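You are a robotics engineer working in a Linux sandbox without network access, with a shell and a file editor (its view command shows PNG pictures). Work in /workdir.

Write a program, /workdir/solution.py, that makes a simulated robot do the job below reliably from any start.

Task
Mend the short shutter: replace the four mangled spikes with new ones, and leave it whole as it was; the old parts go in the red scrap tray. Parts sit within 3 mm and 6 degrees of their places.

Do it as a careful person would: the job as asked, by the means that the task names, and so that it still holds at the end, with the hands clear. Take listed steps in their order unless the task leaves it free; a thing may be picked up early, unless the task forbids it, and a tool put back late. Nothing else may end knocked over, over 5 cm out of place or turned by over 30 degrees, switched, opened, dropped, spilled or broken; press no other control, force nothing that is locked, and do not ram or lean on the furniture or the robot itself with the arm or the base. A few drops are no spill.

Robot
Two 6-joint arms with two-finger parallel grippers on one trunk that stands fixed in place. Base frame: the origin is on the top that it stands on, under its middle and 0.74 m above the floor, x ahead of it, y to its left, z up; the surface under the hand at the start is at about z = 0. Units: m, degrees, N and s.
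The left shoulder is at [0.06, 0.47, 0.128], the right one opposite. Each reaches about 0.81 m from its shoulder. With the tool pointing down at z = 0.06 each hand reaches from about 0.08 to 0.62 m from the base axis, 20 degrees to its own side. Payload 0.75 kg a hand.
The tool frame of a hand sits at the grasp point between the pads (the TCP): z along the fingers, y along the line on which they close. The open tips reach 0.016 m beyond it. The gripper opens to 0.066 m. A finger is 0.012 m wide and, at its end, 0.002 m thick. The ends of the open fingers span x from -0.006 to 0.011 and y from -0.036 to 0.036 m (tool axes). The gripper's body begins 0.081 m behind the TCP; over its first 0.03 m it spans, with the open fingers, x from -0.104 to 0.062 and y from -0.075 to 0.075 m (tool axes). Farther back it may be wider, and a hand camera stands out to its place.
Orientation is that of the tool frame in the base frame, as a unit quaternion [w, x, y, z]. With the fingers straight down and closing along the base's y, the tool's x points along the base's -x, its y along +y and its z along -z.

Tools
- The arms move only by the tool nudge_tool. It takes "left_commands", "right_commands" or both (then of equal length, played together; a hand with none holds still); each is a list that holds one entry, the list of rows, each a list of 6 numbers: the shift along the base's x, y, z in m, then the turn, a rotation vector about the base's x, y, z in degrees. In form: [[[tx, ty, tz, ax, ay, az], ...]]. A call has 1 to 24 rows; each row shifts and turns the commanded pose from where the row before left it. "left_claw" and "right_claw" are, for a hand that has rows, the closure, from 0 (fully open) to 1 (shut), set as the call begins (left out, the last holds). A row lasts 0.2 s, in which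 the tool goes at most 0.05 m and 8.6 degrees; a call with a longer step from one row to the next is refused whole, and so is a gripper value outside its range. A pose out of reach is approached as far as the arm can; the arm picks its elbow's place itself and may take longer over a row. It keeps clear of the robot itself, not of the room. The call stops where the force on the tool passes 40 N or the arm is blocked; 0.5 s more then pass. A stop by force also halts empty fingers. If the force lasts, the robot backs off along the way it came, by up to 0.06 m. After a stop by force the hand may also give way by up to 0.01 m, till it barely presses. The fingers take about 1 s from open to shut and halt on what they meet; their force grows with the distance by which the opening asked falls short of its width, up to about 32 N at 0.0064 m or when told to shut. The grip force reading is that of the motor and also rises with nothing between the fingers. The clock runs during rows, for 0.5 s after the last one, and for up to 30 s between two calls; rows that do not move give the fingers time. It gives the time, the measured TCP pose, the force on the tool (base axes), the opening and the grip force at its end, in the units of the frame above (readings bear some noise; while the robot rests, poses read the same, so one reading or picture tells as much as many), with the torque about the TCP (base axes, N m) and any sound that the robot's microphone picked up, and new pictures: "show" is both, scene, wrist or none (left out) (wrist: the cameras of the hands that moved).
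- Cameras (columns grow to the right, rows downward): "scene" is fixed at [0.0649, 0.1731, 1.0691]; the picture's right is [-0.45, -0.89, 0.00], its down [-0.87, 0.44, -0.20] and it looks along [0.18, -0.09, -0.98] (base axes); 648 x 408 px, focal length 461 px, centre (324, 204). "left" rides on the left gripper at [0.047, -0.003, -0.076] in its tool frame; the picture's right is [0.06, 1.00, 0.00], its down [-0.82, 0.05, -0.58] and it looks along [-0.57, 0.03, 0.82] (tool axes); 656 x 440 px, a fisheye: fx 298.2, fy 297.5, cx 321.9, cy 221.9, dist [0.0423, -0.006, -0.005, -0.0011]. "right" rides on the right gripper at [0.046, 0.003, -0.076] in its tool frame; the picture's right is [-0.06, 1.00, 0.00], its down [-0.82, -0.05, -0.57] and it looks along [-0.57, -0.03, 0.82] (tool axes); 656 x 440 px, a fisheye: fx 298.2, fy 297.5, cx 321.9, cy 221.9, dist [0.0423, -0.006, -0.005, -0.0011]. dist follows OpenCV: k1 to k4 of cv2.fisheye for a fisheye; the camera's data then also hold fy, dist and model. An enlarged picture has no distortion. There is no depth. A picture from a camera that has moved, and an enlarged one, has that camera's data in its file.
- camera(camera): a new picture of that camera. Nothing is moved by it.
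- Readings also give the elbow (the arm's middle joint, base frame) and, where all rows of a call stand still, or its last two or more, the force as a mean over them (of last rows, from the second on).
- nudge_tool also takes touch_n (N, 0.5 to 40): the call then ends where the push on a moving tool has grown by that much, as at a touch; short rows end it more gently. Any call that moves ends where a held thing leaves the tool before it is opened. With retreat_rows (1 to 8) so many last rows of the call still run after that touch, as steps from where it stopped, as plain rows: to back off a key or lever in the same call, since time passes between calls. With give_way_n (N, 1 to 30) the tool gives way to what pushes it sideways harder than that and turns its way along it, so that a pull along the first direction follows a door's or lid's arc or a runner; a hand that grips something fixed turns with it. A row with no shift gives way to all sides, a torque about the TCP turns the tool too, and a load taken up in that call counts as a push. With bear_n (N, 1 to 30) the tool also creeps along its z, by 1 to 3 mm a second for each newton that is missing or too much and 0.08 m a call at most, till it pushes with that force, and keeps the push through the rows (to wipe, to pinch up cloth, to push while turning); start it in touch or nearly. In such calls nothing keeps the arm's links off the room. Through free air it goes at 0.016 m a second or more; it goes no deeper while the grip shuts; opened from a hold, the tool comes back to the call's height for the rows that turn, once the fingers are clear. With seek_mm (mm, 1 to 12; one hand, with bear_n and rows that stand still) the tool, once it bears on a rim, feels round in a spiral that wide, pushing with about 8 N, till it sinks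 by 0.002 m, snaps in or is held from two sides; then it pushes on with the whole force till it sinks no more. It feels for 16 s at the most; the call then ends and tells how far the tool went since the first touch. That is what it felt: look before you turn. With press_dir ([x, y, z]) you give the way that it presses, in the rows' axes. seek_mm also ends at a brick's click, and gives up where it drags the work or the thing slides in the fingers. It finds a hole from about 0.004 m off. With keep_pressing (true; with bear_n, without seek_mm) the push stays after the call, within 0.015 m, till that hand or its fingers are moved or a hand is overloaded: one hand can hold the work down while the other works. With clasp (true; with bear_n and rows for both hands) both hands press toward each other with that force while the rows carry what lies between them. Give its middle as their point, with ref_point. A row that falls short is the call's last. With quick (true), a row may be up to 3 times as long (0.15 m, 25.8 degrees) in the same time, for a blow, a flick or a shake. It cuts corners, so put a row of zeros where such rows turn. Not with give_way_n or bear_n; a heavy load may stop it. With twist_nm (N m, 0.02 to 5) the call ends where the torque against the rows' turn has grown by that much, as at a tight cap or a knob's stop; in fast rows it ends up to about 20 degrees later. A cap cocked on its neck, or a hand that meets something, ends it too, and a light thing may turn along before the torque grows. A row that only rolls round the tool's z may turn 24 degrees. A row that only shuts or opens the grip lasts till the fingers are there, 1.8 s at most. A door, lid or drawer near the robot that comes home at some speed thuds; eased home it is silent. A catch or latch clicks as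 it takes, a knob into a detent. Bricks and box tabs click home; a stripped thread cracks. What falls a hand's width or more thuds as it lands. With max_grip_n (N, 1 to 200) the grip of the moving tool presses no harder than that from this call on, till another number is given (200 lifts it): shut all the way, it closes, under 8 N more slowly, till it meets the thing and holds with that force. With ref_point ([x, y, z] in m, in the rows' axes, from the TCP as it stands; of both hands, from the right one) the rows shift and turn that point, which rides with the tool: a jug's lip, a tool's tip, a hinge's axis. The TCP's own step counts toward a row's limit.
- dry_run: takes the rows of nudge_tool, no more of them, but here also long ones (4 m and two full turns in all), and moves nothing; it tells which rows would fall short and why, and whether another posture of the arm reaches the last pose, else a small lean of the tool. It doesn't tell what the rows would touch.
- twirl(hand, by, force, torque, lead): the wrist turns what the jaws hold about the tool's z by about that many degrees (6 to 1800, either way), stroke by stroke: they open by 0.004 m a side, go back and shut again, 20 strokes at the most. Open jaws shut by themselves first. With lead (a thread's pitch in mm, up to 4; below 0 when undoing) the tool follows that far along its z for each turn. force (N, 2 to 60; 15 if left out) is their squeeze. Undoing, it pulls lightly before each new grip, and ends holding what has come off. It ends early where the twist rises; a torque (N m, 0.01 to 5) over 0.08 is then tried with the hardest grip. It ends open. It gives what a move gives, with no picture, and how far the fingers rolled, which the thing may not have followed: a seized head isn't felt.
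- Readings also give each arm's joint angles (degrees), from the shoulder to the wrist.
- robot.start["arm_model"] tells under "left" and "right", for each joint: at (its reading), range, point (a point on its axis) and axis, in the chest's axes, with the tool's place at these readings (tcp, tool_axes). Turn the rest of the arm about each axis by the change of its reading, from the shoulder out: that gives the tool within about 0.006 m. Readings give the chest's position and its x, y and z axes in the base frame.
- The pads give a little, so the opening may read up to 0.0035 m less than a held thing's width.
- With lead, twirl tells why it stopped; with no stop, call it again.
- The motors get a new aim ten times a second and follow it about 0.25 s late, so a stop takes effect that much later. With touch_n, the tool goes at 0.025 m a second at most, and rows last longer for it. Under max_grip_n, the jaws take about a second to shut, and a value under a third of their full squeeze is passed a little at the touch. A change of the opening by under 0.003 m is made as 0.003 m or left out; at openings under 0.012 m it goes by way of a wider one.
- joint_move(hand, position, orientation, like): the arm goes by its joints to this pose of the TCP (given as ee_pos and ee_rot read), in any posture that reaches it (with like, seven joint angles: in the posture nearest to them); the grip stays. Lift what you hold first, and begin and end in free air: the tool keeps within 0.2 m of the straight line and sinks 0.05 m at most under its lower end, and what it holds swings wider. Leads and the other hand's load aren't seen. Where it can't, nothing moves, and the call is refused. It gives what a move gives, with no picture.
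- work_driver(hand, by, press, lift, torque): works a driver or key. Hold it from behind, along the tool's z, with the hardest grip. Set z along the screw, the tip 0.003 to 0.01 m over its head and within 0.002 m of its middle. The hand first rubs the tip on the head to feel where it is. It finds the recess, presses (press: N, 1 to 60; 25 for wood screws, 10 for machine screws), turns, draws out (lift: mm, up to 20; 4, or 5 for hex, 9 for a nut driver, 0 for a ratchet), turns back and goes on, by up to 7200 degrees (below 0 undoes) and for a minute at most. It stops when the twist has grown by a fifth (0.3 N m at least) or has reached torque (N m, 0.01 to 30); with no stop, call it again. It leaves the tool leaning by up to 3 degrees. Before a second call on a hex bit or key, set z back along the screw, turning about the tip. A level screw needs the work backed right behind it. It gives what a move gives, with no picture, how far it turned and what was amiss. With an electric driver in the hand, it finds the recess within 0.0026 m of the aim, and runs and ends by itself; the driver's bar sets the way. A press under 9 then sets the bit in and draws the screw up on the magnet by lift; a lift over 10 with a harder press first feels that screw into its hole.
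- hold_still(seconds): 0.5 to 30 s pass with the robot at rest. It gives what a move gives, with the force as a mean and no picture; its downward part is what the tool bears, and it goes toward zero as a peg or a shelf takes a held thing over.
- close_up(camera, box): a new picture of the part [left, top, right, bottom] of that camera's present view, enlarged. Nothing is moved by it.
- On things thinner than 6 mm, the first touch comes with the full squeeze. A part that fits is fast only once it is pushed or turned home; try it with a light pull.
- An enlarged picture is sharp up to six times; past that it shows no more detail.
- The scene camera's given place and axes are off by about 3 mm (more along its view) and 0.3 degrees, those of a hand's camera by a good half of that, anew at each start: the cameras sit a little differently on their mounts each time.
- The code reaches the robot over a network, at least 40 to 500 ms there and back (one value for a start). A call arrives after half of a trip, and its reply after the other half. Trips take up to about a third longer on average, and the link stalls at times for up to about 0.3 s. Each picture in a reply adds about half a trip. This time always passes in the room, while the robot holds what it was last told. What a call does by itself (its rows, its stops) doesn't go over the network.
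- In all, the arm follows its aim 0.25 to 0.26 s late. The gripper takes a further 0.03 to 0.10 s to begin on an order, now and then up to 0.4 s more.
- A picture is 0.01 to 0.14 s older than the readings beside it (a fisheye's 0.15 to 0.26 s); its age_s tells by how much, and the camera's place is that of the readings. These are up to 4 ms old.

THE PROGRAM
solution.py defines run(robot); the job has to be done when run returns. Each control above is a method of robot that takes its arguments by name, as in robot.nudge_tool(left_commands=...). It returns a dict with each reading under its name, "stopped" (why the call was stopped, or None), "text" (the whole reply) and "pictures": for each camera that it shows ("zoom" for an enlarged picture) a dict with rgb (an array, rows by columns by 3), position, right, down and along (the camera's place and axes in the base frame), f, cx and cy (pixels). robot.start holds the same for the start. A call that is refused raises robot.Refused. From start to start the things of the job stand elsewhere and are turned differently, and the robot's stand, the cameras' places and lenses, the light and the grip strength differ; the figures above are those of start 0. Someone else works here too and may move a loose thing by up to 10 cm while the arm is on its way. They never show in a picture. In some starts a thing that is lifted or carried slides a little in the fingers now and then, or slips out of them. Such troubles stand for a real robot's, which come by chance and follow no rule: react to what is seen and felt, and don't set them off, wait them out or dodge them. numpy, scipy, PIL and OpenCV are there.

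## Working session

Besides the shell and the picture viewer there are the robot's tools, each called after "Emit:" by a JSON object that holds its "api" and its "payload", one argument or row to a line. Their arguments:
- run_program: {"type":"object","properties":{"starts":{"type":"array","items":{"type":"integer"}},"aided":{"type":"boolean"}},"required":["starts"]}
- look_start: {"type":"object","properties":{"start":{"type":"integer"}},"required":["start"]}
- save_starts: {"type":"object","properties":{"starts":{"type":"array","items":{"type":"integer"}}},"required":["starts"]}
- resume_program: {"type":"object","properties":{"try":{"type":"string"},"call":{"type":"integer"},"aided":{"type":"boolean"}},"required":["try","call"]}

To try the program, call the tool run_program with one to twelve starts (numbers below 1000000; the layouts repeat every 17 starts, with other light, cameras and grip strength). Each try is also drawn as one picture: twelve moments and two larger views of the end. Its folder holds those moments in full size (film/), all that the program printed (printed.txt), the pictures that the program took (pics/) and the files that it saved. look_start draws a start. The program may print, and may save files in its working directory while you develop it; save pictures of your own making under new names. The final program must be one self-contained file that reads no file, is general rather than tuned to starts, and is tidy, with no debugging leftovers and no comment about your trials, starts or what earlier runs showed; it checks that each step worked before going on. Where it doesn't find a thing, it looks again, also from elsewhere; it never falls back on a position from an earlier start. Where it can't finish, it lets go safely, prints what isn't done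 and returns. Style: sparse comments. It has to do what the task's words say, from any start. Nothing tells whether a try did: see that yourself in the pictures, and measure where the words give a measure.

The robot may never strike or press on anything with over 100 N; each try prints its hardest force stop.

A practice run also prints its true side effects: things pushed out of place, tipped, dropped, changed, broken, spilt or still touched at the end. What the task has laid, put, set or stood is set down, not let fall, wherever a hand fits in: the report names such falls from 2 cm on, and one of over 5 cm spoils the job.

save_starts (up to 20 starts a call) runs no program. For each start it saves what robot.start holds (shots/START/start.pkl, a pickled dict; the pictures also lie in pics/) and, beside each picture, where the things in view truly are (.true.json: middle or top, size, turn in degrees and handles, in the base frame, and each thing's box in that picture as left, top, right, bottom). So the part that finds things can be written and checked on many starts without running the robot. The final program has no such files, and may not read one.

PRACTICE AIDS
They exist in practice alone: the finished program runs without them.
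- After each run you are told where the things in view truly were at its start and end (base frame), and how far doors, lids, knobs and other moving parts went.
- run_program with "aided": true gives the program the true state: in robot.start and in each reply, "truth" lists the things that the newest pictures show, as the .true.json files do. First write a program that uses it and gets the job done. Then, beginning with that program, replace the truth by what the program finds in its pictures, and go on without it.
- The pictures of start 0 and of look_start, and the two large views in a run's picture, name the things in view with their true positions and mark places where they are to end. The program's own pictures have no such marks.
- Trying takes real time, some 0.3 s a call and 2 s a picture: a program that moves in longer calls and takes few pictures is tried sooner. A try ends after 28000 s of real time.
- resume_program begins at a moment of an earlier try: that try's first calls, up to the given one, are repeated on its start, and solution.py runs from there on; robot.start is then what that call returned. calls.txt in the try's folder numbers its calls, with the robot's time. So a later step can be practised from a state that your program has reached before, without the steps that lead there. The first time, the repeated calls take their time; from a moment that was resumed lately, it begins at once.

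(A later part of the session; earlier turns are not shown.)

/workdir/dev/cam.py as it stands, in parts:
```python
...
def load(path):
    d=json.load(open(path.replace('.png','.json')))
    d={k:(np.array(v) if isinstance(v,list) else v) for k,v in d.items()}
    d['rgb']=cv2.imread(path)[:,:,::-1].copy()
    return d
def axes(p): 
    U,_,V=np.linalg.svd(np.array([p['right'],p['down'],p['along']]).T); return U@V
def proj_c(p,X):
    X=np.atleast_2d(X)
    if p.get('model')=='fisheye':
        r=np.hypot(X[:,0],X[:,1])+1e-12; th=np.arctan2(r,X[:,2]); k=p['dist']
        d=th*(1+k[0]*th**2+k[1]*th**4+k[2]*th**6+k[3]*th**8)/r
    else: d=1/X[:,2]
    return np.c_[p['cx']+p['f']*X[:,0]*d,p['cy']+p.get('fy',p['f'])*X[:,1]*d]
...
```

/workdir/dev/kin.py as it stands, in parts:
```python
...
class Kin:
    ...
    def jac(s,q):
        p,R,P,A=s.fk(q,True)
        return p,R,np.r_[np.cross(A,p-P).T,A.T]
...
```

View /workdir/pics/a.png

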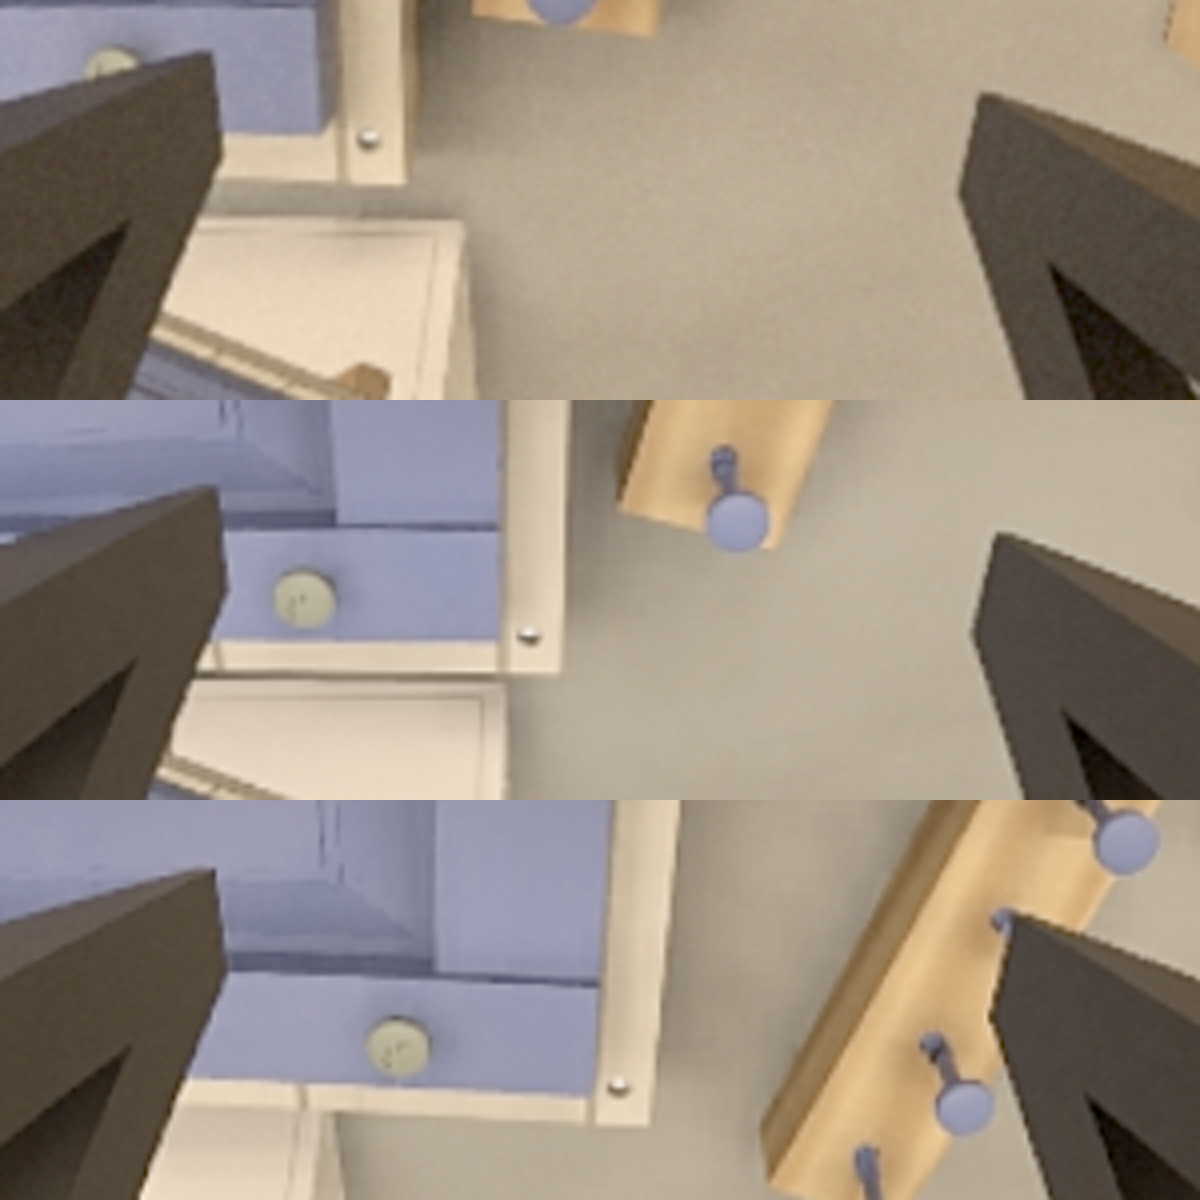

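```bash
cd /workdir/dev; cat > fing2.py <<'EOF'
from cam import *
from kin import *
from scipy.ndimage import map_coordinates
from scipy.optimize import least_squares
np.set_printoptions(precision=2, suppress=True, linewidth=170)
def mount(st,side):
    K=Kin(st,side);p=st['pictures'][side];return K.R0.T@(p['position']-K.tcp),K.R0.T@axes(p)
def model(m,gap):
    A=np.array([m[0],0,m[1]]);B=np.array([m[2],0,m[3]]);C=np.array([m[4],0,-0.03]);D=np.array([0.016,m[5],-0.004])
    t=np.linspace(0.15,0.85,12)[:,None];P=[];T=[]
    for sg in(-1,1):
        for a,b in((D,A),(A,B),(B,C)):
            P.append((a+t*(b-a)+[0,gap/2,0])*[1,sg,1]);T.append(np.tile((b-a)*[1,sg,1]*sg,(12,1)))
    return np.vstack(P),np.vstack(T)
m=np.array([0.0085,0.017,-0.001,0.017,-0.0095,0.009]);V=[]
for s in range(17):
    st=pickle.load(open(f'../shots/{s}/start.pkl','rb'))
    for side in('left','right'):
        t,R=mount(st,side);V.append(dict(s=s,side=side,t=t,R=R,p=st['pictures'][side],gap=st[side+'_finger_gap'],x=np.zeros(3)))
for it,rad in enumerate((16,12,6,3,2)):
    for v in V:
        p=v['p'];G=cv2.GaussianBlur(p['rgb'].max(2).astype(np.float32),(0,0),0.7)
        P,T=model(m,v['gap']);pr=lambda P:proj_c(p,(P-v['t']-v['x'])@v['R'])
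        u=pr(P);t=pr(P+1e-3*T)-u;t/=np.linalg.norm(t,axis=1)[:,None];n=np.c_[-t[:,1],t[:,0]]
        s=np.arange(-rad-2,rad+2.01,0.5);S=u[:,None]+s[None,:,None]*n[:,None];g=map_coordinates(G,[S[...,1],S[...,0]],order=1)
        k=4;d=g[:,k+1:g.shape[1]-k+1]-g[:,k-1:-k-1];d2=np.where((g[:,:-2*k]<85)&(g[:,2*k:]>1.7*g[:,:-2*k]),d,0)
        i=d2.argmax(1);good=(d2.max(1)>8)&(i>0)&(i<d.shape[1]-1);i=np.clip(i,1,d.shape[1]-2);a=np.arange(len(i))
        den=d[a,i-1]-2*d[a,i]+d[a,i+1];off=np.clip(0.5*(d[a,i-1]-d[a,i+1])/np.where(den<0,den,-1e9),-1,1)
        v['m']=(good,u+(s[i+k]+0.5*off)[:,None]*n,n)
    def res(z):
        r=[]
        for j,v in enumerate(V):
            good,mm,n=v['m'];x=z[6+3*j:9+3*j];P,_=model(z[:6],v['gap'])
            r+=[(((proj_c(v['p'],(P-v['t']-x)@v['R'])-mm)*n).sum(1))[good],x/0.003]
        return np.concatenate(r)
    sol=least_squares(res,np.r_[m,np.concatenate([v['x'] for v in V])],loss='soft_l1',f_scale=0.5,x_scale=1e-3,max_nfev=15)
    m=sol.x[:6]
    for j,v in enumerate(V): v['x']=sol.x[6+3*j:9+3*j]
    print(m*1000,np.median(abs(sol.fun)),[int(v['m'][0].sum()) for v in V[:12]])
X=np.array([v['x'] for v in V])*1000;print(X.mean(0),X.std(0));print(X[[0,1,22,23]])
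Tt=np.array([v['t']+v['x'] for v in V])*1000;print(Tt[::2].mean(0),Tt[::2].std(0),Tt[1::2].mean(0),Tt[1::2].std(0))
EOF
time python3 fing2.py
```

```text
[11.12 17.07  0.72 17.18 -7.28  2.02] 0.29527650357053137 [72, 72, 72, 72, 69, 71, 71, 72, 72, 69, 72, 71]
[11.83 17.04  1.46 17.16 -6.51  7.32] 0.21496737023761758 [72, 72, 72, 72, 69, 72, 72, 72, 72, 72, 72, 72]
[12.21 17.    1.82 17.08 -6.14 10.46] 0.22360642539298764 [72, 72, 72, 72, 70, 72, 72, 72, 72, 70, 72, 72]
[12.   16.9   1.59 16.99 -6.36  9.84] 0.2230484841101475 [72, 72, 72, 72, 70, 72, 70, 72, 72, 70, 72, 72]
[12.05 16.94  1.64 17.02 -6.31 10.08] 0.231138132793954 [72, 72, 72, 72, 70, 72, 70, 72, 72, 70, 72, 72]
[3.08 0.02 0.61] [1.68 1.27 1.84]
[[ 3.32  1.17 -1.67]
 [ 1.56 -0.71  1.55]
 [ 5.35  1.13 -1.83]
 [ 6.5  -1.9   0.  ]]
[ 49.56  -2.56 -75.26] [1.   0.69 1.84] [ 49.5    2.98 -75.06] [1.51 0.67 1.68]
real	0m20.128s
user	0m23.851s
sys	0m0.178s
```

```bash
cd /workdir/dev; cat > st2.py <<'EOF'
from kin import *
np.set_printoptions(precision=2, suppress=True, linewidth=170)
st,log=pickle.load(open('../runs/006_start0/steps.pkl','rb'));K=Kin(st,'left')
qc=np.array([e['q'] for e in log]);qm=np.array([np.array(e['r']['left_joint angles'])[J] for e in log])
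P=np.array([e['r']['left_ee_pos'] for e in log])
for i in range(1,len(log)):
    if np.allclose(qc[i],qc[i-1]) : print(i,qm[i]-qm[i-1],1000*(P[i]-P[i-1]))
T=np.array([K.jac(q)[2].T@np.r_[e['r']['left_wrist_force'],e['r']['left_torque']] for e,q in zip(log,qm)])
n=len(log)//2
for h in (0,1):
  for j in range(6):
    e=(qc-qm)[h*n:(h+1)*n,j];t=T[h*n:(h+1)*n,j];a=np.polyfit(e,t,1);print(h,j,a,'res',np.std(t-np.polyval(a,e)).round(3),'range',t.min().round(2),t.max().round(2),e.min().round(2),e.max().round(2))
EOF
python3 st2.py
```

```text
8 [ 0.1  0.  -0.1  0.   0.1  0. ] [-0.4 -0.4  0.2]
17 [ 0.   0.1 -0.1  0.   0.   0. ] [ 0.3 -0.3  0.5]
30 [0. 0. 0. 0. 0. 0.] [ 0.1  0.3 -0.2]
39 [0.  0.  0.1 0.  0.  0. ] [0.  0.2 0. ]
48 [ 0.1  0.   0.  -0.2  0.   0.1] [-0.1  0.3 -0.1]
63 [ 0.   0.1 -0.1  0.   0.1  0. ] [ 0.1 -0.2  0.4]
72 [ 0.   0.  -0.1  0.   0.   0. ] [ 0.3 -0.4  0.3]
85 [0. 0. 0. 0. 0. 0.] [ 0.1 -0.3  0.3]
94 [ 0.  -0.1  0.2 -0.2 -0.1  0. ] [ 0.2  0.5 -0.3]
107 [ 0.1  0.  -0.2  0.   0.1  0. ] [-0.2 -0.5  0.8]
116 [ 0.   0.2 -0.4  0.   0.4  0.1] [ 0.  -0.6 -0.4]
125 [0. 0. 0. 0. 0. 0.] [ 0.  -0.2  0. ]
138 [0. 0. 0. 0. 0. 0.] [0.  0.1 0. ]
147 [0. 0. 0. 0. 0. 0.] [0.1 0.1 0.5]
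156 [0. 0. 0. 0. 0. 0.] [0.1 0.1 0.4]
171 [ 0.1 -0.1 -0.1  0.   0.   0.1] [-0.3 -0.4  0.4]
180 [0. 0. 0. 0. 0. 0.] [ 0.   0.  -0.4]
193 [ 0.   0.1 -0.1  0.1  0.   0. ] [-0.2 -0.3 -0.2]
202 [ 0.  -0.1  0.1 -0.1  0.   0. ] [0.3 0.4 0.2]
215 [ 0.1  0.1 -0.1  0.1  0.1  0. ] [-0.1 -0.3  0.1]
0 0 [-0.58  0.02] res 0.283 range -0.56 0.57 -0.38 0.47
0 1 [0.62 0.3 ] res 0.393 range -0.88 1.53 -1.02 1.18
0 2 [-7.44 -1.82] res 1.244 range -4.58 4.59 -0.98 0.52
0 3 [-0.85 -0.21] res 0.168 range -0.51 0.51 -0.82 0.33
0 4 [4.49 0.48] res 1.485 range -2.59 2.26 -0.65 0.4
0 5 [-0.06 -0.  ] res 0.048 range -0.11 0.1 -0.5 0.65
1 0 [-0.94  0.03] res 0.375 range -1.22 0.88 -0.32 0.33
1 1 [0.36 0.96] res 1.344 range -2.48 3.25 -2.45 0.65
1 2 [-6.79 -6.61] res 3.085 range -5.81 6.02 -1.73 0.07
1 3 [-0.46 -0.16] res 0.151 range -0.41 0.41 -0.84 0.11
1 4 [ 2.98 -1.8 ] res 2.782 range -4.28 4.03 -0.08 1.32
1 5 [-0.13  0.03] res 0.048 range -0.11 0.12 -0.35 0.9
```

```bash
mkdir -p /workdir/dev/src; cd /workdir/dev; cat > src/a_geom.py <<'EOF'
"""Replaces the four mangled spikes of the shutter with new ones.

Each arm calibrates itself against the shutter's edges. The spikes are then swapped one at a
time, so that the other three keep the shutter in place. Lengths are in m, poses are 4x4 matrices.
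"""
import cv2
import numpy as np
from scipy.ndimage import map_coordinates
from scipy.optimize import least_squares
from scipy.spatial.transform import Rotation

UP = np.array([0.0, 0.0, 1.0])

# The shutter and its deck, about the shutter's middle; heights are above the table.
SHUTTER = np.array([0.11, 0.2])
RECESS = np.array([0.07, 0.15])
DECK = np.array([0.135, 0.22])
HOLES = np.array([0.09, 0.14])
RAIL_Z, STILE_Z, PANEL_Z, DECK_Z = 0.077, 0.073, 0.068, 0.056

# A spike, measured from the middle of its head.
HEAD_R, HEAD_HALF, SHANK_R, TIP = 0.0095, 0.003, 0.003, 0.079
SEATED_Z, STOCK_Z, BLOCK_Z = 0.084, 0.083, 0.04

TRAY = np.array([0.09, 0.0625])
TRAY_RIM_Z, TRAY_FLOOR_Z = 0.028, 0.004

# The hand, in its tool frame.
MAX_GAP = 0.066
FINGER_OUTLINE = np.array([[0.013, 0.01, -0.0046], [0.009, 0, 0.0163],
                           [-0.0014, 0, 0.0164], [-0.0094, 0, -0.0306]])


class Trouble(Exception):
    """A step did not work."""


def unit(v):
    return v / (np.linalg.norm(v, axis=-1, keepdims=True) + 1e-12)


def turn(vector):
    return cv2.Rodrigues(np.asarray(vector, float))[0]


def pose_of(rotation, position):
    pose = np.eye(4)
    pose[:3, :3], pose[:3, 3] = rotation, position
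    return pose


def carry(pose, points):
    return np.asarray(points) @ pose[:3, :3].T + pose[:3, 3]


def nudged(pose, step):
    return pose_of(turn(step[3:]) @ pose[:3, :3], pose[:3, 3] + step[:3])


def step_between(a, b):
    spin = Rotation.from_matrix(b[:3, :3] @ a[:3, :3].T).as_rotvec()
    return np.r_[b[:3, 3] - a[:3, 3], spin]


def raised(pose, height):
    return pose_of(pose[:3, :3], pose[:3, 3] + height * UP)


def squared(matrix):
    u, _, v = np.linalg.svd(np.asarray(matrix, float))
    return u @ v


def heading(vector):
    return np.degrees(np.arctan2(vector[1], vector[0]))


def level(yaw):
    return np.array([np.cos(np.radians(yaw)), np.sin(np.radians(yaw)), 0.0])


def angle_between(a, b):
    return np.degrees(np.arccos(np.clip(unit(a) @ unit(b), -1, 1)))


def attitude(yaw, lean=0.0):
    """Fingers down with the camera looking along yaw, then leant that way by lean degrees."""
    return turn(np.radians(yaw) * UP) @ turn([0, np.radians(180 - lean), 0])


def hand_at(point, rotation, held=(0, 0, 0)):
    """The pose that puts the tool-frame point held at point."""
    return pose_of(rotation, np.asarray(point) - rotation @ np.asarray(held, float))


def blueness(colour):
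    return (colour[..., 2] - colour[..., :2].mean(-1)) / (colour.sum(-1) + 12)


def camera_pose(picture):
    axes = np.array([picture['right'], picture['down'], picture['along']]).T
    return pose_of(squared(axes), picture['position'])


class View:
    """A picture together with the pose of its camera."""

    def __init__(self, picture, pose):
        self.pose = pose
        self.image = cv2.GaussianBlur(np.asarray(picture['rgb'], np.float32), (0, 0), 0.7)
        self.focal = np.array([picture['f'], picture.get('fy', picture['f'])])
        self.middle = np.array([picture['cx'], picture['cy']])
        self.size = np.array(self.image.shape[1::-1])
        self.fisheye = picture['dist'] if picture.get('model') == 'fisheye' else None

    @property
    def eye(self):
        return self.pose[:3, 3]

    def pixels(self, points, pose=None):
        pose = self.pose if pose is None else pose
        p = (np.asarray(points) - pose[:3, 3]) @ pose[:3, :3]
        if self.fisheye is None:
            scale = 1 / np.maximum(p[..., 2], 1e-4)
        else:
            radius = np.hypot(p[..., 0], p[..., 1]) + 1e-12
            angle = np.minimum(np.arctan2(radius, p[..., 2]), 1.6)
            scale = angle * np.polyval([*self.fisheye[::-1], 1], angle ** 2) / radius
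        return self.middle + self.focal * p[..., :2] * scale[..., None]

    def rays(self, pixels):
        p = (np.asarray(pixels, float) - self.middle) / self.focal
        depth = np.ones(p.shape[:-1])
        if self.fisheye is not None:
            angle = radius = np.linalg.norm(p, axis=-1) + 1e-12
            for _ in range(8):
                angle = radius / np.polyval([*self.fisheye[::-1], 1], angle ** 2)
            depth = radius / np.tan(angle)
        return unit(np.concatenate([p, depth[..., None]], -1)) @ self.pose[:3, :3].T

    def on_level(self, pixels, z):
        rays = self.rays(pixels)
        return self.eye + rays * ((z - self.eye[2]) / rays[..., 2])[..., None]

    def inside(self, pixels, margin=0):
        return np.all((pixels >= margin) & (pixels < self.size - 1 - margin), axis=-1)

    def colours(self, pixels):
        where = [pixels[..., 1], pixels[..., 0]]
        return np.stack([map_coordinates(self.image[..., c], where, order=1) for c in range(3)], -1)

    def plan(self, corner, shape, cell, z):
        """The level z as seen from above; rows run along x and columns along y."""
        x, y = np.meshgrid(*[np.arange(n) * cell for n in shape], indexing='ij')
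        points = np.stack([x + corner[0], y + corner[1], np.full(x.shape, z)], -1)
        where = np.clip(self.pixels(points), -9, 9999).astype(np.float32)
        return cv2.remap(self.image, where[..., 0], where[..., 1], cv2.INTER_LINEAR)

    def edges(self, points, tangents, outward, reach, judge):
        """Searches across the outline at each point for the colour step that judge rates best.

        Gives which points have one, its pixel and the outline's normal there.
        """
        start = self.pixels(points)
        along = unit(self.pixels(points + 1e-4 * tangents) - start)
        normal = np.c_[along[:, 1], -along[:, 0]]
        normal *= np.sign(((self.pixels(points + 1e-4 * outward) - start) * normal).sum(1))[:, None]
        offsets = np.arange(-reach - 2, reach + 2.01, 0.5)
        line = start[:, None] + offsets[None, :, None] * normal[:, None]
        profile = np.mean([self.colours(line + s * along[:, None]) for s in (-1.5, 0, 1.5)], axis=0)
        change = profile[:, 5:-3] - profile[:, 3:-5]
        strength, valid = judge(profile[:, :-8], profile[:, 8:], change)
        valid = valid & self.inside(line[:, 4:-4], 4)
        peak = np.zeros_like(valid)
        peak[:, 1:-1] = (strength[:, 1:-1] >= strength[:, :-2]) & (strength[:, 1:-1] > strength[:, 2:])
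        rating = np.where(valid & peak, strength * (1 - 0.5 * (offsets[4:-4] / reach) ** 2), 0)
        best = np.clip(rating.argmax(1), 1, rating.shape[1] - 2)
        rows = np.arange(len(points))
        before, at, after = (strength[rows, best + k] for k in (-1, 0, 1))
        fine = 0.5 * (before - after) / np.minimum(before - 2 * at + after, -1e-6)
        found = start + (offsets[best + 4] + 0.5 * np.clip(fine, -1, 1))[:, None] * normal
        return rating.max(1) > 0, found, normal


def robust_fit(misfit, start, spread, tolerance):
    """Minimises the pixel misfit under a Gaussian prior; gives the result and its covariance."""
    weight = np.linalg.inv(spread)
    x = np.array(start, float)
    for _ in range(8):
        error = misfit(x)
        slope = np.array([misfit(x + 1e-6 * e) - error for e in np.eye(len(x))]).T / 1e-6
        trust = 1 / (1 + (error / tolerance) ** 2)
        information = slope.T @ (slope * trust[:, None]) + weight
        x -= np.linalg.solve(information, slope.T @ (trust * error) + weight @ x)
    return x, np.linalg.inv(information)


EOF
cat > src/b_shutter.py <<'EOF'
def shutter_outline(eye):
    """Points on the edges that show from eye, with their outward normals and their kinds."""
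    (hx, hy), (ix, iy), (dx, dy) = SHUTTER, RECESS, DECK
    lines = []
    for s in (-1, 1):
        lines += [(0, s, hx, -hy, hy, DECK_Z if s * eye[0] > hx + 0.02 else RAIL_Z, 'outer'),
                  (0, -s, -ix, -iy, iy, RAIL_Z, 'inner'), (1, -s, -iy, -ix, ix, STILE_Z, 'inner'),
                  (0, s, dx, -dy, dy, DECK_Z, 'deck'), (1, s, dy, -dx, dx, DECK_Z, 'deck')]
        if s * eye[1] > hy + 0.02:
            lines.append((1, s, hy, -hx, hx, DECK_Z, 'outer'))
        else:
            lines += [(1, s, hy, -ix, ix, STILE_Z, 'outer'), (1, s, hy, -hx, -ix, RAIL_Z, 'outer'),
                      (1, s, hy, ix, hx, RAIL_Z, 'outer')]
    points, normals, kinds = [], [], []
    for axis, side, offset, low, high, z, kind in lines:
        if kind == 'outer' and -0.003 < side * eye[axis] - offset <= 0.02:
            continue
        for t in np.arange(low + 0.002, high, 0.004):
            points.append([side * offset, t, z] if axis == 0 else [t, side * offset, z])
            normals.append(side * np.eye(3)[axis])
            kinds.append(kind)
    points, normals, kinds = np.array(points), np.array(normals), np.array(kinds)
    crossing = points + (eye - points) * (RAIL_Z + 0.002 - DECK_Z) / max(eye[2] - DECK_Z, 0.03)
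    shown = (kinds != 'deck') | np.any(np.abs(crossing[:, :2]) > SHUTTER + 0.002, axis=1)
    return points[shown], normals[shown], kinds[shown]


def shutter_edges(view, shutter, reach):
    points, normals, kinds = shutter_outline(carry(np.linalg.inv(shutter), view.eye))
    outer, inner = (kinds == 'outer')[:, None], (kinds == 'inner')[:, None]

    def judge(within, beyond, change):
        a, b = blueness(within), blueness(beyond)
        strength = np.where(outer, change[..., 0] - change[..., 2], -change.mean(-1))
        rim = (a > -0.01) & (b < -0.01) & (b < a - 0.04) & (beyond.max(-1) > 80) & (strength > 4)
        recess = (a > 0.02) & (b > 0.02) & (strength > 1.5)
        deck = (a < -0.01) & (b < -0.01) & (within.max(-1) > 130) & (beyond.max(-1) > 65) & (strength > 3)
        return strength, np.where(outer, rim, np.where(inner, recess, deck))

    normals = normals @ shutter[:3, :3].T
    good, found, across = view.edges(carry(shutter, points), np.cross(normals, UP), normals, reach, judge)
    return points[good], found[good], across[good]


def fit_edges(view, poses, spread, reaches):
    """Fits the parameters x of poses(x) = (camera, shutter) to the shutter's edges in view.

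    Gives x, its covariance, and how many edge points and what share of them agree.
    """
    x, kept = np.zeros(len(spread)), view.pose
    for reach in reaches:
        view.pose, shutter = poses(x)
        points, found, across = shutter_edges(view, shutter, reach)

        def misfit(x):
            camera, shutter = poses(x)
            return ((view.pixels(carry(shutter, points), camera) - found) * across).sum(1)

        x, covariance = robust_fit(misfit, x, spread, max(0.5, reach / 5))
    view.pose = kept
    agree = int((np.abs(misfit(x)) < 0.7).sum())
    return x, covariance, agree, agree / max(len(points), 1)


def blue_votes(colour):
    """1 for blue, -1 for any other colour, 0 for the robot's black and the unseen."""
    blue = blueness(colour) > 0.015
    return np.where(blue & (colour.max(-1) > 30), 1.0, np.where(colour.max(-1) > 85, -1.0, 0.0))


def rough_turn(view, shutter):
    """The turn of the camera that best lays the shutter's shape over the blue in view."""
    votes = blue_votes(view.image)
    points, normals, kinds = shutter_outline(carry(np.linalg.inv(shutter), view.eye))
    points, normals = points[kinds == 'outer'][::3], normals[kinds == 'outer'][::3]
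    depths = (-0.02, -0.006, 0.006, 0.016)
    probes = carry(shutter, np.vstack([points + d * normals for d in depths]))
    signs = np.repeat(-np.sign(depths), len(points))

    def score(spin):
        pixels = view.pixels(probes, nudged(view.pose, np.r_[0, 0, 0, spin]))
        x, y = np.clip(pixels.round().astype(int), 0, view.size - 1).T
        return (votes[y, x] * signs * view.inside(pixels)).sum()

    best = np.zeros(3)
    for span, count in ((0.18, 11), (0.03, 5)):
        grid = np.stack(np.meshgrid(*[np.linspace(-span, span, count)] * 3), -1).reshape(-1, 3)
        best = max(best + grid, key=score)
    return best


def best_rectangle(votes, corner, cell, half, border):
    """The pose of the rectangle with the most votes inside it and against it in its border."""
    radius = int(np.hypot(*(half + border)) / cell) + 1
    x, y = np.meshgrid(*[np.arange(-radius, radius + 1) * cell] * 2, indexing='ij')
    best = (-np.inf, None)
    for yaw in np.radians(np.arange(-90, 90, 3)):
        out = np.maximum(np.abs(x * np.cos(yaw) + y * np.sin(yaw)) - half[0],
                         np.abs(y * np.cos(yaw) - x * np.sin(yaw)) - half[1])
        inner, outer = out <= 0, (out > 0) & (out <= border)
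        shape = (inner / inner.sum() - outer / outer.sum()).astype(np.float32) / 2
        score = cv2.filter2D(votes.astype(np.float32), -1, shape, borderType=cv2.BORDER_CONSTANT)
        place = np.unravel_index(score.argmax(), score.shape)
        if score[place] > best[0]:
            best = (score[place], pose_of(turn(yaw * UP), [*(corner + cell * np.array(place)), 0]))
    return best


def find_shutter(view):
    corner, cell = np.array([-0.05, -0.7]), 0.005
    votes = blue_votes(view.plan(corner, (160, 280), cell, RAIL_Z))
    score, guess = best_rectangle(votes, corner, cell, SHUTTER, 0.03)
    if score < 0.45:
        return None
    camera = view.pose

    def poses(x):
        return camera, nudged(guess, np.r_[x[:2], 0, 0, 0, x[2]])

    x, _, agree, _ = fit_edges(view, poses, np.diag([0.01, 0.01, 0.05]) ** 2, (8, 5, 3))
    return poses(x)[1] if agree > 40 else None


def fit_fingers(view, gap):
    """The camera's true place in the tool frame, from the fingers' outline; None if unclear."""
    share = np.linspace(0.15, 0.85, 12)[:, None]
    points, tangents, outward = [], [], []
    for side in (-1, 1):
        corners = (FINGER_OUTLINE + [0, gap / 2, 0]) * [1, side, 1]
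        for a, b, out in zip(corners, corners[1:], ([1, 0, 0], [0, -side, 0], [0, -side, 0])):
            points.append(a + share * (b - a))
            tangents += [unit(b - a)] * len(share)
            outward += [out] * len(share)
    points, tangents, outward = np.vstack(points), np.array(tangents), np.array(outward, float)

    def judge(within, beyond, change):
        strength = change.mean(-1)
        return strength, (within.max(-1) < 85) & (beyond.max(-1) > 1.7 * within.max(-1)) & (strength > 6)

    given, x = view.pose, np.zeros(3)
    for reach in (22, 8, 3):
        view.pose = nudged(given, np.r_[x, 0, 0, 0])
        good, found, across = view.edges(points, tangents, outward, reach, judge)

        def misfit(x):
            return ((view.pixels(points - x, given) - found) * across).sum(1)[good]

        x, _ = robust_fit(misfit, x, np.eye(3) * 0.003 ** 2, max(0.7, reach / 4))
    return nudged(given, np.r_[x, 0, 0, 0]) if (np.abs(misfit(x)) < 1).sum() > 50 else None


EOF
cat > src/c_calib.py <<'EOF'
class Kinematics:
    """An arm as its motors read it, and a Kalman filter for where its camera truly is."""

    JOINTS = [0, 1, 3, 4, 5, 6]
    # Joint offsets and gains, the place of the shoulder and of the camera, and a local remainder.
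    LOCAL = np.array([0.0006] * 3 + [0.0015] * 3)
    SPREAD = np.r_[[0.02] * 3, [0.05] * 3, [0.006] * 6, [0.004] * 3, 0.003, 0.003, 0.008,
                   [0.0015] * 3, [0.003] * 3, LOCAL]

    def __init__(self, start, side):
        model = start['arm_model'][side]
        chest = pose_of(squared(np.array(start['chest axes']).T), start['chest position'])
        self.rest = np.radians(model['at'])[self.JOINTS]
        self.limits = np.radians(model['range'])[self.JOINTS]
        self.points = carry(chest, np.array(model['point'])[self.JOINTS])
        self.axes = unit(np.array(model['axis'])[self.JOINTS]) @ chest[:3, :3].T
        self.home = chest @ pose_of(squared(np.array(model['tool_axes']).T), model['tcp'])
        self.shoulder = self.points[1]
        self.given_mount = np.linalg.inv(self.home) @ camera_pose(start['pictures'][side])
        self.mount = self.given_mount
        self.state = np.zeros(len(self.SPREAD))
        self.covariance = np.diag(self.SPREAD ** 2)
        self.last_seen = self.rest

    def links(self, q):
        pose, poses = np.eye(4), []
        for point, axis, angle in zip(self.points, self.axes, q - self.rest):
            rotation = turn(axis * angle)
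            pose = pose @ pose_of(rotation, point - rotation @ point)
            poses.append(pose)
        return poses

    def read(self, q):
        return self.links(q)[-1] @ self.home

    def slopes(self, q):
        links = self.links(q)
        tcp = (links[-1] @ self.home)[:3, 3]
        axes = np.array([link[:3, :3] @ axis for link, axis in zip(links, self.axes)])
        points = np.array([carry(link, point) for link, point in zip(links, self.points)])
        return np.r_[np.cross(axes, tcp - points).T, axes.T]

    def camera(self, q, state=None):
        offset, gain, base, mount, local = (self.state if state is None else state).reshape(5, 6)
        rotation = turn(base[3:])
        stand = pose_of(rotation, self.shoulder - rotation @ self.shoulder + base[:3])
        hand = self.read(q + offset + gain * (q - self.rest))
        return nudged(stand @ hand @ nudged(self.mount, mount), local)

    def tool(self, q):
        return self.camera(q) @ np.linalg.inv(self.mount)

    def solve(self, target, q, forward=None):
        """Joint angles near q for the target pose, or None."""
        forward, q = forward or self.tool, np.array(q)
        weight = np.array([1, 1, 1, 0.2, 0.2, 0.2])
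        for _ in range(60):
            error = step_between(forward(q), target) * weight
            if np.linalg.norm(error) < 2e-5:
                return q
            slopes = self.slopes(q) * weight[:, None]
            step = np.linalg.solve(slopes.T @ slopes + 1e-5 * np.eye(6), slopes.T @ error)
            q = np.clip(q + step * min(1, 0.4 / np.abs(step).max()), *self.limits.T)
        return None

    def angles(self, joints, position):
        """The joint readings, refined by the finer reading of the tool's position."""
        q = np.radians(joints)[self.JOINTS]
        slopes = self.slopes(q)[:3]
        error = position - self.read(q)[:3, 3]
        return q + slopes.T @ np.linalg.solve(slopes @ slopes.T + 0.02 * np.eye(3), error)

    def observe(self, view, q, shutter):
        """Corrects the pose of view, and the calibration, by the shutter's edges."""
        keep = np.exp(-np.linalg.norm(q - self.last_seen) / 0.5)
        fade = np.r_[np.ones(24), np.full(6, keep)]
        self.last_seen = q
        self.state = self.state * fade
        self.covariance = self.covariance * np.outer(fade, fade)
        self.covariance[24:, 24:] += np.diag(self.LOCAL ** 2) * (1 - keep ** 2)

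        view.pose = expected = self.camera(q)
        slopes = np.array([step_between(expected, self.camera(q, self.state + 1e-6 * e))
                           for e in np.eye(len(self.state))]).T / 1e-6
        spread = slopes @ self.covariance @ slopes.T + np.diag(self.LOCAL ** 2) / 16
        doubt = np.sqrt(np.trace(spread[3:, 3:]))
        first = np.r_[0, 0, 0, rough_turn(view, shutter) if doubt > 0.02 else np.zeros(3)]
        x, remaining, agree, share = fit_edges(
            view, lambda x: (nudged(nudged(expected, first), x), shutter), spread,
            (12, 6, 3, 2) if doubt > 0.006 else (6, 3, 2))
        seen = nudged(nudged(expected, first), x)
        surprise = step_between(expected, seen)
        self.report = (agree, share, surprise, surprise @ np.linalg.solve(spread, surprise))
        if agree < 60 or share < 0.7 or surprise @ np.linalg.solve(spread, surprise) > 80:
            return False
        gain = self.covariance @ slopes.T @ np.linalg.inv(spread)
        before = self.state
        for _ in range(3):
            self.state = before + gain @ (step_between(self.camera(q), seen) + slopes @ (self.state - before))
        self.covariance = self.covariance - gain @ (spread - remaining) @ gain.T
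        view.pose = self.camera(q)
        return True


EOF
cat > t_cal.py <<'EOF'
import pickle,time,json,glob
exec(''.join(open(f).read() for f in sorted(glob.glob('src/[a-c]_*.py'))))
np.set_printoptions(precision=1, suppress=True, linewidth=170)
for s in range(17):
    st=pickle.load(open(f'../shots/{s}/start.pkl','rb'));p=st['pictures']['scene'];t=time.time()
    sh=find_shutter(View(p,camera_pose(p)))
    tr=[t for t in json.load(open(f'../shots/{s}/pics/000_scene.true.json'))['things'] if t['name']=='short shutter'][0]['centre']
    m=[]
    for side in('left','right'):
        K=Kinematics(st,side);f=fit_fingers(View(st['pictures'][side],K.mount),0.066);m.append(None if f is None else f[:3,3]*1000)
    print(s,None if sh is None else ((sh[:2,3]-tr[:2])*1000,round(heading(sh[:3,0]),2)),m,round(time.time()-t,2))
for run in ['005_start0','005_start11']:
    st,log=pickle.load(open(f'../runs/{run}/calib.pkl','rb'));p=st['pictures']['scene'];sh=find_shutter(View(p,camera_pose(p)))
    for side in('left','right'):
        K=Kinematics(st,side);K.mount=fit_fingers(View(st['pictures'][side],K.mount),0.066);S=[];t=time.time()
        for e in log:
            if e['side']!=side: continue
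            r=e['r'];p=r['pictures'][side];q=K.angles(r[side+'_joint angles'],r[side+'_ee_pos'])
            q2=K.solve(camera_pose(p)@np.linalg.inv(K.given_mount),q,K.read)
            ok=K.observe(View(p,None),q2,sh);S.append(np.r_[ok,K.report[0],K.report[1]*100,K.report[2]*np.r_[[1000]*3,[573]*3],K.report[3],np.degrees(q2-q)*10])
        S=np.array(S);print(run,side,time.time()-t);print(S[:4,:10]);print('ok',S[:,0].sum(),len(S),'min',S[:,1:3].min(0),'rms',np.sqrt((S[5:,3:]**2).mean(0)),'max',abs(S[5:,3:10]).max(0))
EOF
python3 t_cal.py
```

```text
0 (array([4.5, 1.5]), np.float64(-0.2)) [array([ 45.4,  -1.3, -77.4]), array([ 45.8,   3.2, -75. ])] 0.32
1 (array([1.3, 0. ]), np.float64(0.32)) [array([ 45.4,  -2.4, -76.8]), array([ 44.1,   4.1, -73.3])] 0.33
2 (array([-1.6,  0.6]), np.float64(0.42)) [array([ 46.7,  -3.7, -73.4]), array([ 45.5,   3.3, -74.9])] 0.41
3 (array([9.7, 2.3]), np.float64(-0.31)) [array([ 47.4,  -2.3, -74.6]), array([ 47.3,   2.3, -77.4])] 0.41
4 (array([-6.8,  5.3]), np.float64(0.33)) [array([ 45.9,  -3.4, -76.8]), array([ 44.7,   2.9, -76.3])] 0.37
5 (array([-1.4,  5.7]), np.float64(-0.35)) [array([ 45.3,  -2.5, -74.9]), array([ 44.8,   3.8, -73.8])] 0.4
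6 (array([0.7, 5.9]), np.float64(-0.0)) [array([ 46.6,  -3.1, -75.8]), array([ 47.5,   4.1, -78.3])] 0.41
7 (array([-2.2, -0.4]), np.float64(0.14)) [array([ 46.8,  -2.5, -73.4]), array([ 46.5,   1.7, -76.9])] 0.35
8 (array([11.1, -0.6]), np.float64(-0.08)) [array([ 45.9,  -2.4, -75.5]), array([ 49.2,   3. , -77.6])] 0.32
9 (array([-0.6, -3.1]), np.float64(-0.1)) [array([ 45. ,  -2.9, -73. ]), array([ 45.2,   2.7, -74.4])] 0.28
10 (array([ 3.2, -1.7]), np.float64(0.31)) [array([ 47.6,  -2.7, -78.8]), array([ 45. ,   3.5, -73.5])] 0.3
11 (array([-3.2,  3.3]), np.float64(0.03)) [array([ 48.5,  -3.5, -77.8]), array([ 48.3,   2.4, -76.4])] 0.3
12 (array([5.3, 2.9]), np.float64(-0.03)) [array([ 47.9,  -2.7, -78.1]), array([ 47.5,   3.5, -76.9])] 0.28
13 (array([-0.5, -1. ]), np.float64(0.36)) [array([ 47.6,  -1.4, -77. ]), array([ 49.2,   3.1, -78.1])] 0.26
14 (array([-3.8, -1.5]), np.float64(-0.1)) [array([ 45.9,  -3.2, -73.5]), array([ 46.4,   2.5, -73.6])] 0.27
15 (array([2.1, 9.3]), np.float64(-0.15)) [array([ 47.1,  -2. , -75.5]), array([ 47.3,   2.3, -74.1])] 0.34
16 (array([-1.5,  1.4]), np.float64(0.2)) [array([ 46.1,  -1.5, -77.6]), array([ 45.8,   2.2, -76.3])] 0.37
005_start0 left 1.7365469932556152
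[[  1.  438.   99.5   5.7   4.    2.4 -18.2  13.8  16.    3.8]
 [  1.  418.  100.   -0.5  -1.5  -0.6  -2.3   1.5  -3.3   1.2]
 [  1.  402.   98.8  -0.5   0.1   0.9  -0.2  -0.9  -0.1   1. ]
 [  1.  202.  100.    0.2   0.   -0.7  -0.2  -0.7  -1.    0.9]]
ok 22.0 22 min [139.   96.5] rms [0.3 0.3 0.2 0.5 0.3 0.3 0.7 1.3 1.4 2.8 1.  1.3 1.7] max [0.8 0.5 0.5 1.2 0.7 0.6 1.2]
005_start0 right 2.0403964519500732
[[  1.  426.   99.3   4.2  -1.2   3.9  17.3  21.6  15.2   3. ]
 [  1.  262.   95.3   0.5  -1.1  -0.4   0.7  -2.   -2.    1.7]
 [  1.  274.   99.6  -0.4   0.4  -0.4   0.5   0.   -1.3   0.9]
 [  1.  444.   99.6   0.2   0.3   0.3   0.7   0.5   1.3   0.9]]
ok 22.0 22 min [239.   93.4] rms [0.2 0.3 0.3 0.5 0.4 0.4 0.9 0.6 3.9 6.9 2.2 3.5 2.1] max [0.3 0.7 0.6 0.8 0.9 0.8 1.4]
005_start11 left 1.9547076225280762
[[  1.  398.   99.7   0.2   4.6  -0.2  36.7 -17.9 -55.4   4. ]
 [  1.  465.   99.4  -0.4   0.5  -0.5   0.9  -0.3   0.1   0.4]
 [  1.  398.  100.   -0.4  -0.3  -0.3  -0.4  -0.8  -0.4   0.5]
 [  1.  180.   99.4   0.3  -0.6  -0.    0.3   0.2  -0.1   0.4]]
ok 22.0 22 min [150.   91.6] rms [0.2 0.2 0.3 0.3 0.3 0.2 0.7 1.7 3.  4.2 0.7 1.2 1.7] max [0.5 0.5 0.6 0.8 0.7 0.4 1.2]
005_start11 right 1.6631388664245605
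[[  1.  489.   99.4  -8.2   5.7   1.1  12.4  -1.  -18.3   1.6]
 [  1.  458.  100.    0.1   0.9   0.4   1.7   0.5  -0.5   2.2]
 [  1.  482.   99.8   0.9  -0.    0.1  -1.4  -0.5  -1.6   2.2]
 [  1.  443.   99.3  -0.    1.8   2.    0.3  -2.1   0.6   1.8]]
ok 22.0 22 min [144.   99.1] rms [0.3 0.2 0.3 0.7 0.4 0.5 0.9 2.9 1.4 1.4 1.6 1.3 3.6] max [0.7 0.4 0.9 2.2 0.8 1.2 2.1]
```

```bash
cd /workdir/dev; cat > t_mount.py <<'EOF'
import pickle,time,json,glob
exec(''.join(open(f).read() for f in sorted(glob.glob('src/[a-c]_*.py'))))
np.set_printoptions(precision=2, suppress=True, linewidth=170)
U=np.r_[[1000]*3,[57.3]*3]
for run in ['005_start0','005_start11']:
    st,log=pickle.load(open(f'../runs/{run}/calib.pkl','rb'))
    for side in('left','right'):
        K=Kinematics(st,side);A=[];B=[];C=[]
        for e in log:
            if e['side']!=side: continue
            r=e['r'];p=r['pictures'][side];q=K.angles(r[side+'_joint angles'],r[side+'_ee_pos']);w=r[side+'_ee_rot']
            ee=pose_of(Rotation.from_quat([*w[1:],w[0]]).as_matrix(),r[side+'_ee_pos'])
            A.append(step_between(K.given_mount,np.linalg.inv(K.read(q))@camera_pose(p))*U)
            B.append(step_between(K.given_mount,np.linalg.inv(ee)@camera_pose(p))*U)
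            C.append(step_between(K.given_mount,np.linalg.inv(K.read(np.radians(r[side+'_joint angles'])[K.JOINTS]))@camera_pose(p))*U)
        print(run,side);[print('  ',np.mean(X,0),np.std(X,0)) for X in(A,B,C)]
        w=st[side+'_ee_rot'];print('   start',step_between(K.home,pose_of(Rotation.from_quat([*w[1:],w[0]]).as_matrix(),st[side+'_ee_pos']))*U)
EOF
python3 t_mount.py
```

```text
005_start0 left
   [ 0.92  0.92  0.11 -0.1   0.01  0.04] [0.39 0.26 0.2  0.03 0.04 0.03]
   [ 0.85  0.97  0.11 -0.07  0.04  0.05] [0.44 0.31 0.24 0.05 0.05 0.05]
   [ 1.03  0.9   0.16 -0.1   0.04  0.04] [0.39 0.31 0.25 0.03 0.05 0.04]
   start [-0.1   0.1   0.   -0.01  0.    0.02]
005_start0 right
   [-1.4   0.01  0.38  0.08  0.07 -0.04] [0.29 0.24 0.28 0.02 0.04 0.05]
   [-1.41 -0.02  0.37  0.07  0.07 -0.05] [0.3  0.27 0.28 0.05 0.04 0.04]
   [-1.31  0.1   0.48  0.08  0.09 -0.05] [0.46 0.29 0.39 0.03 0.07 0.06]
   start [-0.1   0.1   0.   -0.03 -0.07  0.03]
005_start11 left
   [-1.07  1.33  0.79 -0.09 -0.02  0.03] [0.37 0.53 0.33 0.04 0.02 0.04]
   [-1.13  1.29  0.78 -0.11 -0.    0.  ] [0.38 0.52 0.31 0.05 0.05 0.05]
   [-0.9   1.33  0.85 -0.09  0.01  0.03] [0.46 0.64 0.48 0.04 0.04 0.04]
   start [ 0.1   0.27  0.1  -0.06 -0.02  0.04]
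005_start11 right
   [ 0.06 -1.97  0.6   0.02  0.08 -0.  ] [0.3  0.6  0.43 0.03 0.04 0.03]
   [ 0.08 -2.03  0.59  0.    0.07 -0.03] [0.34 0.62 0.46 0.03 0.05 0.05]
   [ 0.   -1.93  0.63  0.02  0.07 -0.01] [0.3  0.67 0.41 0.04 0.05 0.05]
   start [ 0.19  0.18 -0.1   0.    0.09 -0.01]
```

```bash
cd /workdir/dev; cat > t_mount2.py <<'EOF'
import pickle,time,json,glob
exec(''.join(open(f).read() for f in sorted(glob.glob('src/[a-c]_*.py'))))
np.set_printoptions(precision=3, suppress=True, linewidth=170)
U=np.r_[[1000]*3,[57.3]*3]
for run in ['005_start0','005_start11']:
    st,log=pickle.load(open(f'../runs/{run}/calib.pkl','rb'))
    for side in('left','right'):
        K=Kinematics(st,side);A=[];b=[]
        for e in [dict(side=side,r=st)]+log:
            if e['side']!=side: continue
            r=e['r'];p=r['pictures'][side];q=K.angles(r[side+'_joint angles'],r[side+'_ee_pos']);T=K.read(q)
            b.append(step_between(T@K.given_mount,camera_pose(p))*U);A.append(np.c_[T[:3,:3],np.eye(3)])
        A=np.vstack(A);b=np.array(b)
        for y in(b[:,:3].ravel(),b[:,3:].ravel()):
            x=np.linalg.lstsq(A,y,rcond=None)[0];print(run,side,x,(y-A@x).reshape(-1,3).std(0))
EOF
python3 t_mount2.py
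```

```text
005_start0 left [ 1.368 -0.172 -0.752  1.404  0.005 -0.636] [0.085 0.119 0.136]
005_start0 left [-0.015  0.102 -0.015 -0.017 -0.139 -0.013] [0.028 0.027 0.026]
005_start0 right [-0.888 -1.19   0.086 -0.81   1.141 -0.011] [0.166 0.109 0.084]
005_start0 right [-0.028  0.089 -0.014 -0.033 -0.113 -0.033] [0.03  0.032 0.031]
005_start11 left [ 0.308  2.014 -0.833  0.395 -2.16  -0.83 ] [0.149 0.124 0.125]
005_start11 left [-0.058  0.101 -0.008 -0.09  -0.104 -0.014] [0.023 0.031 0.025]
005_start11 right [ 1.631 -1.34  -0.086  1.591  1.168  0.031] [0.101 0.129 0.188]
005_start11 right [-0.045  0.08   0.062 -0.05  -0.082  0.032] [0.027 0.023 0.024]
```

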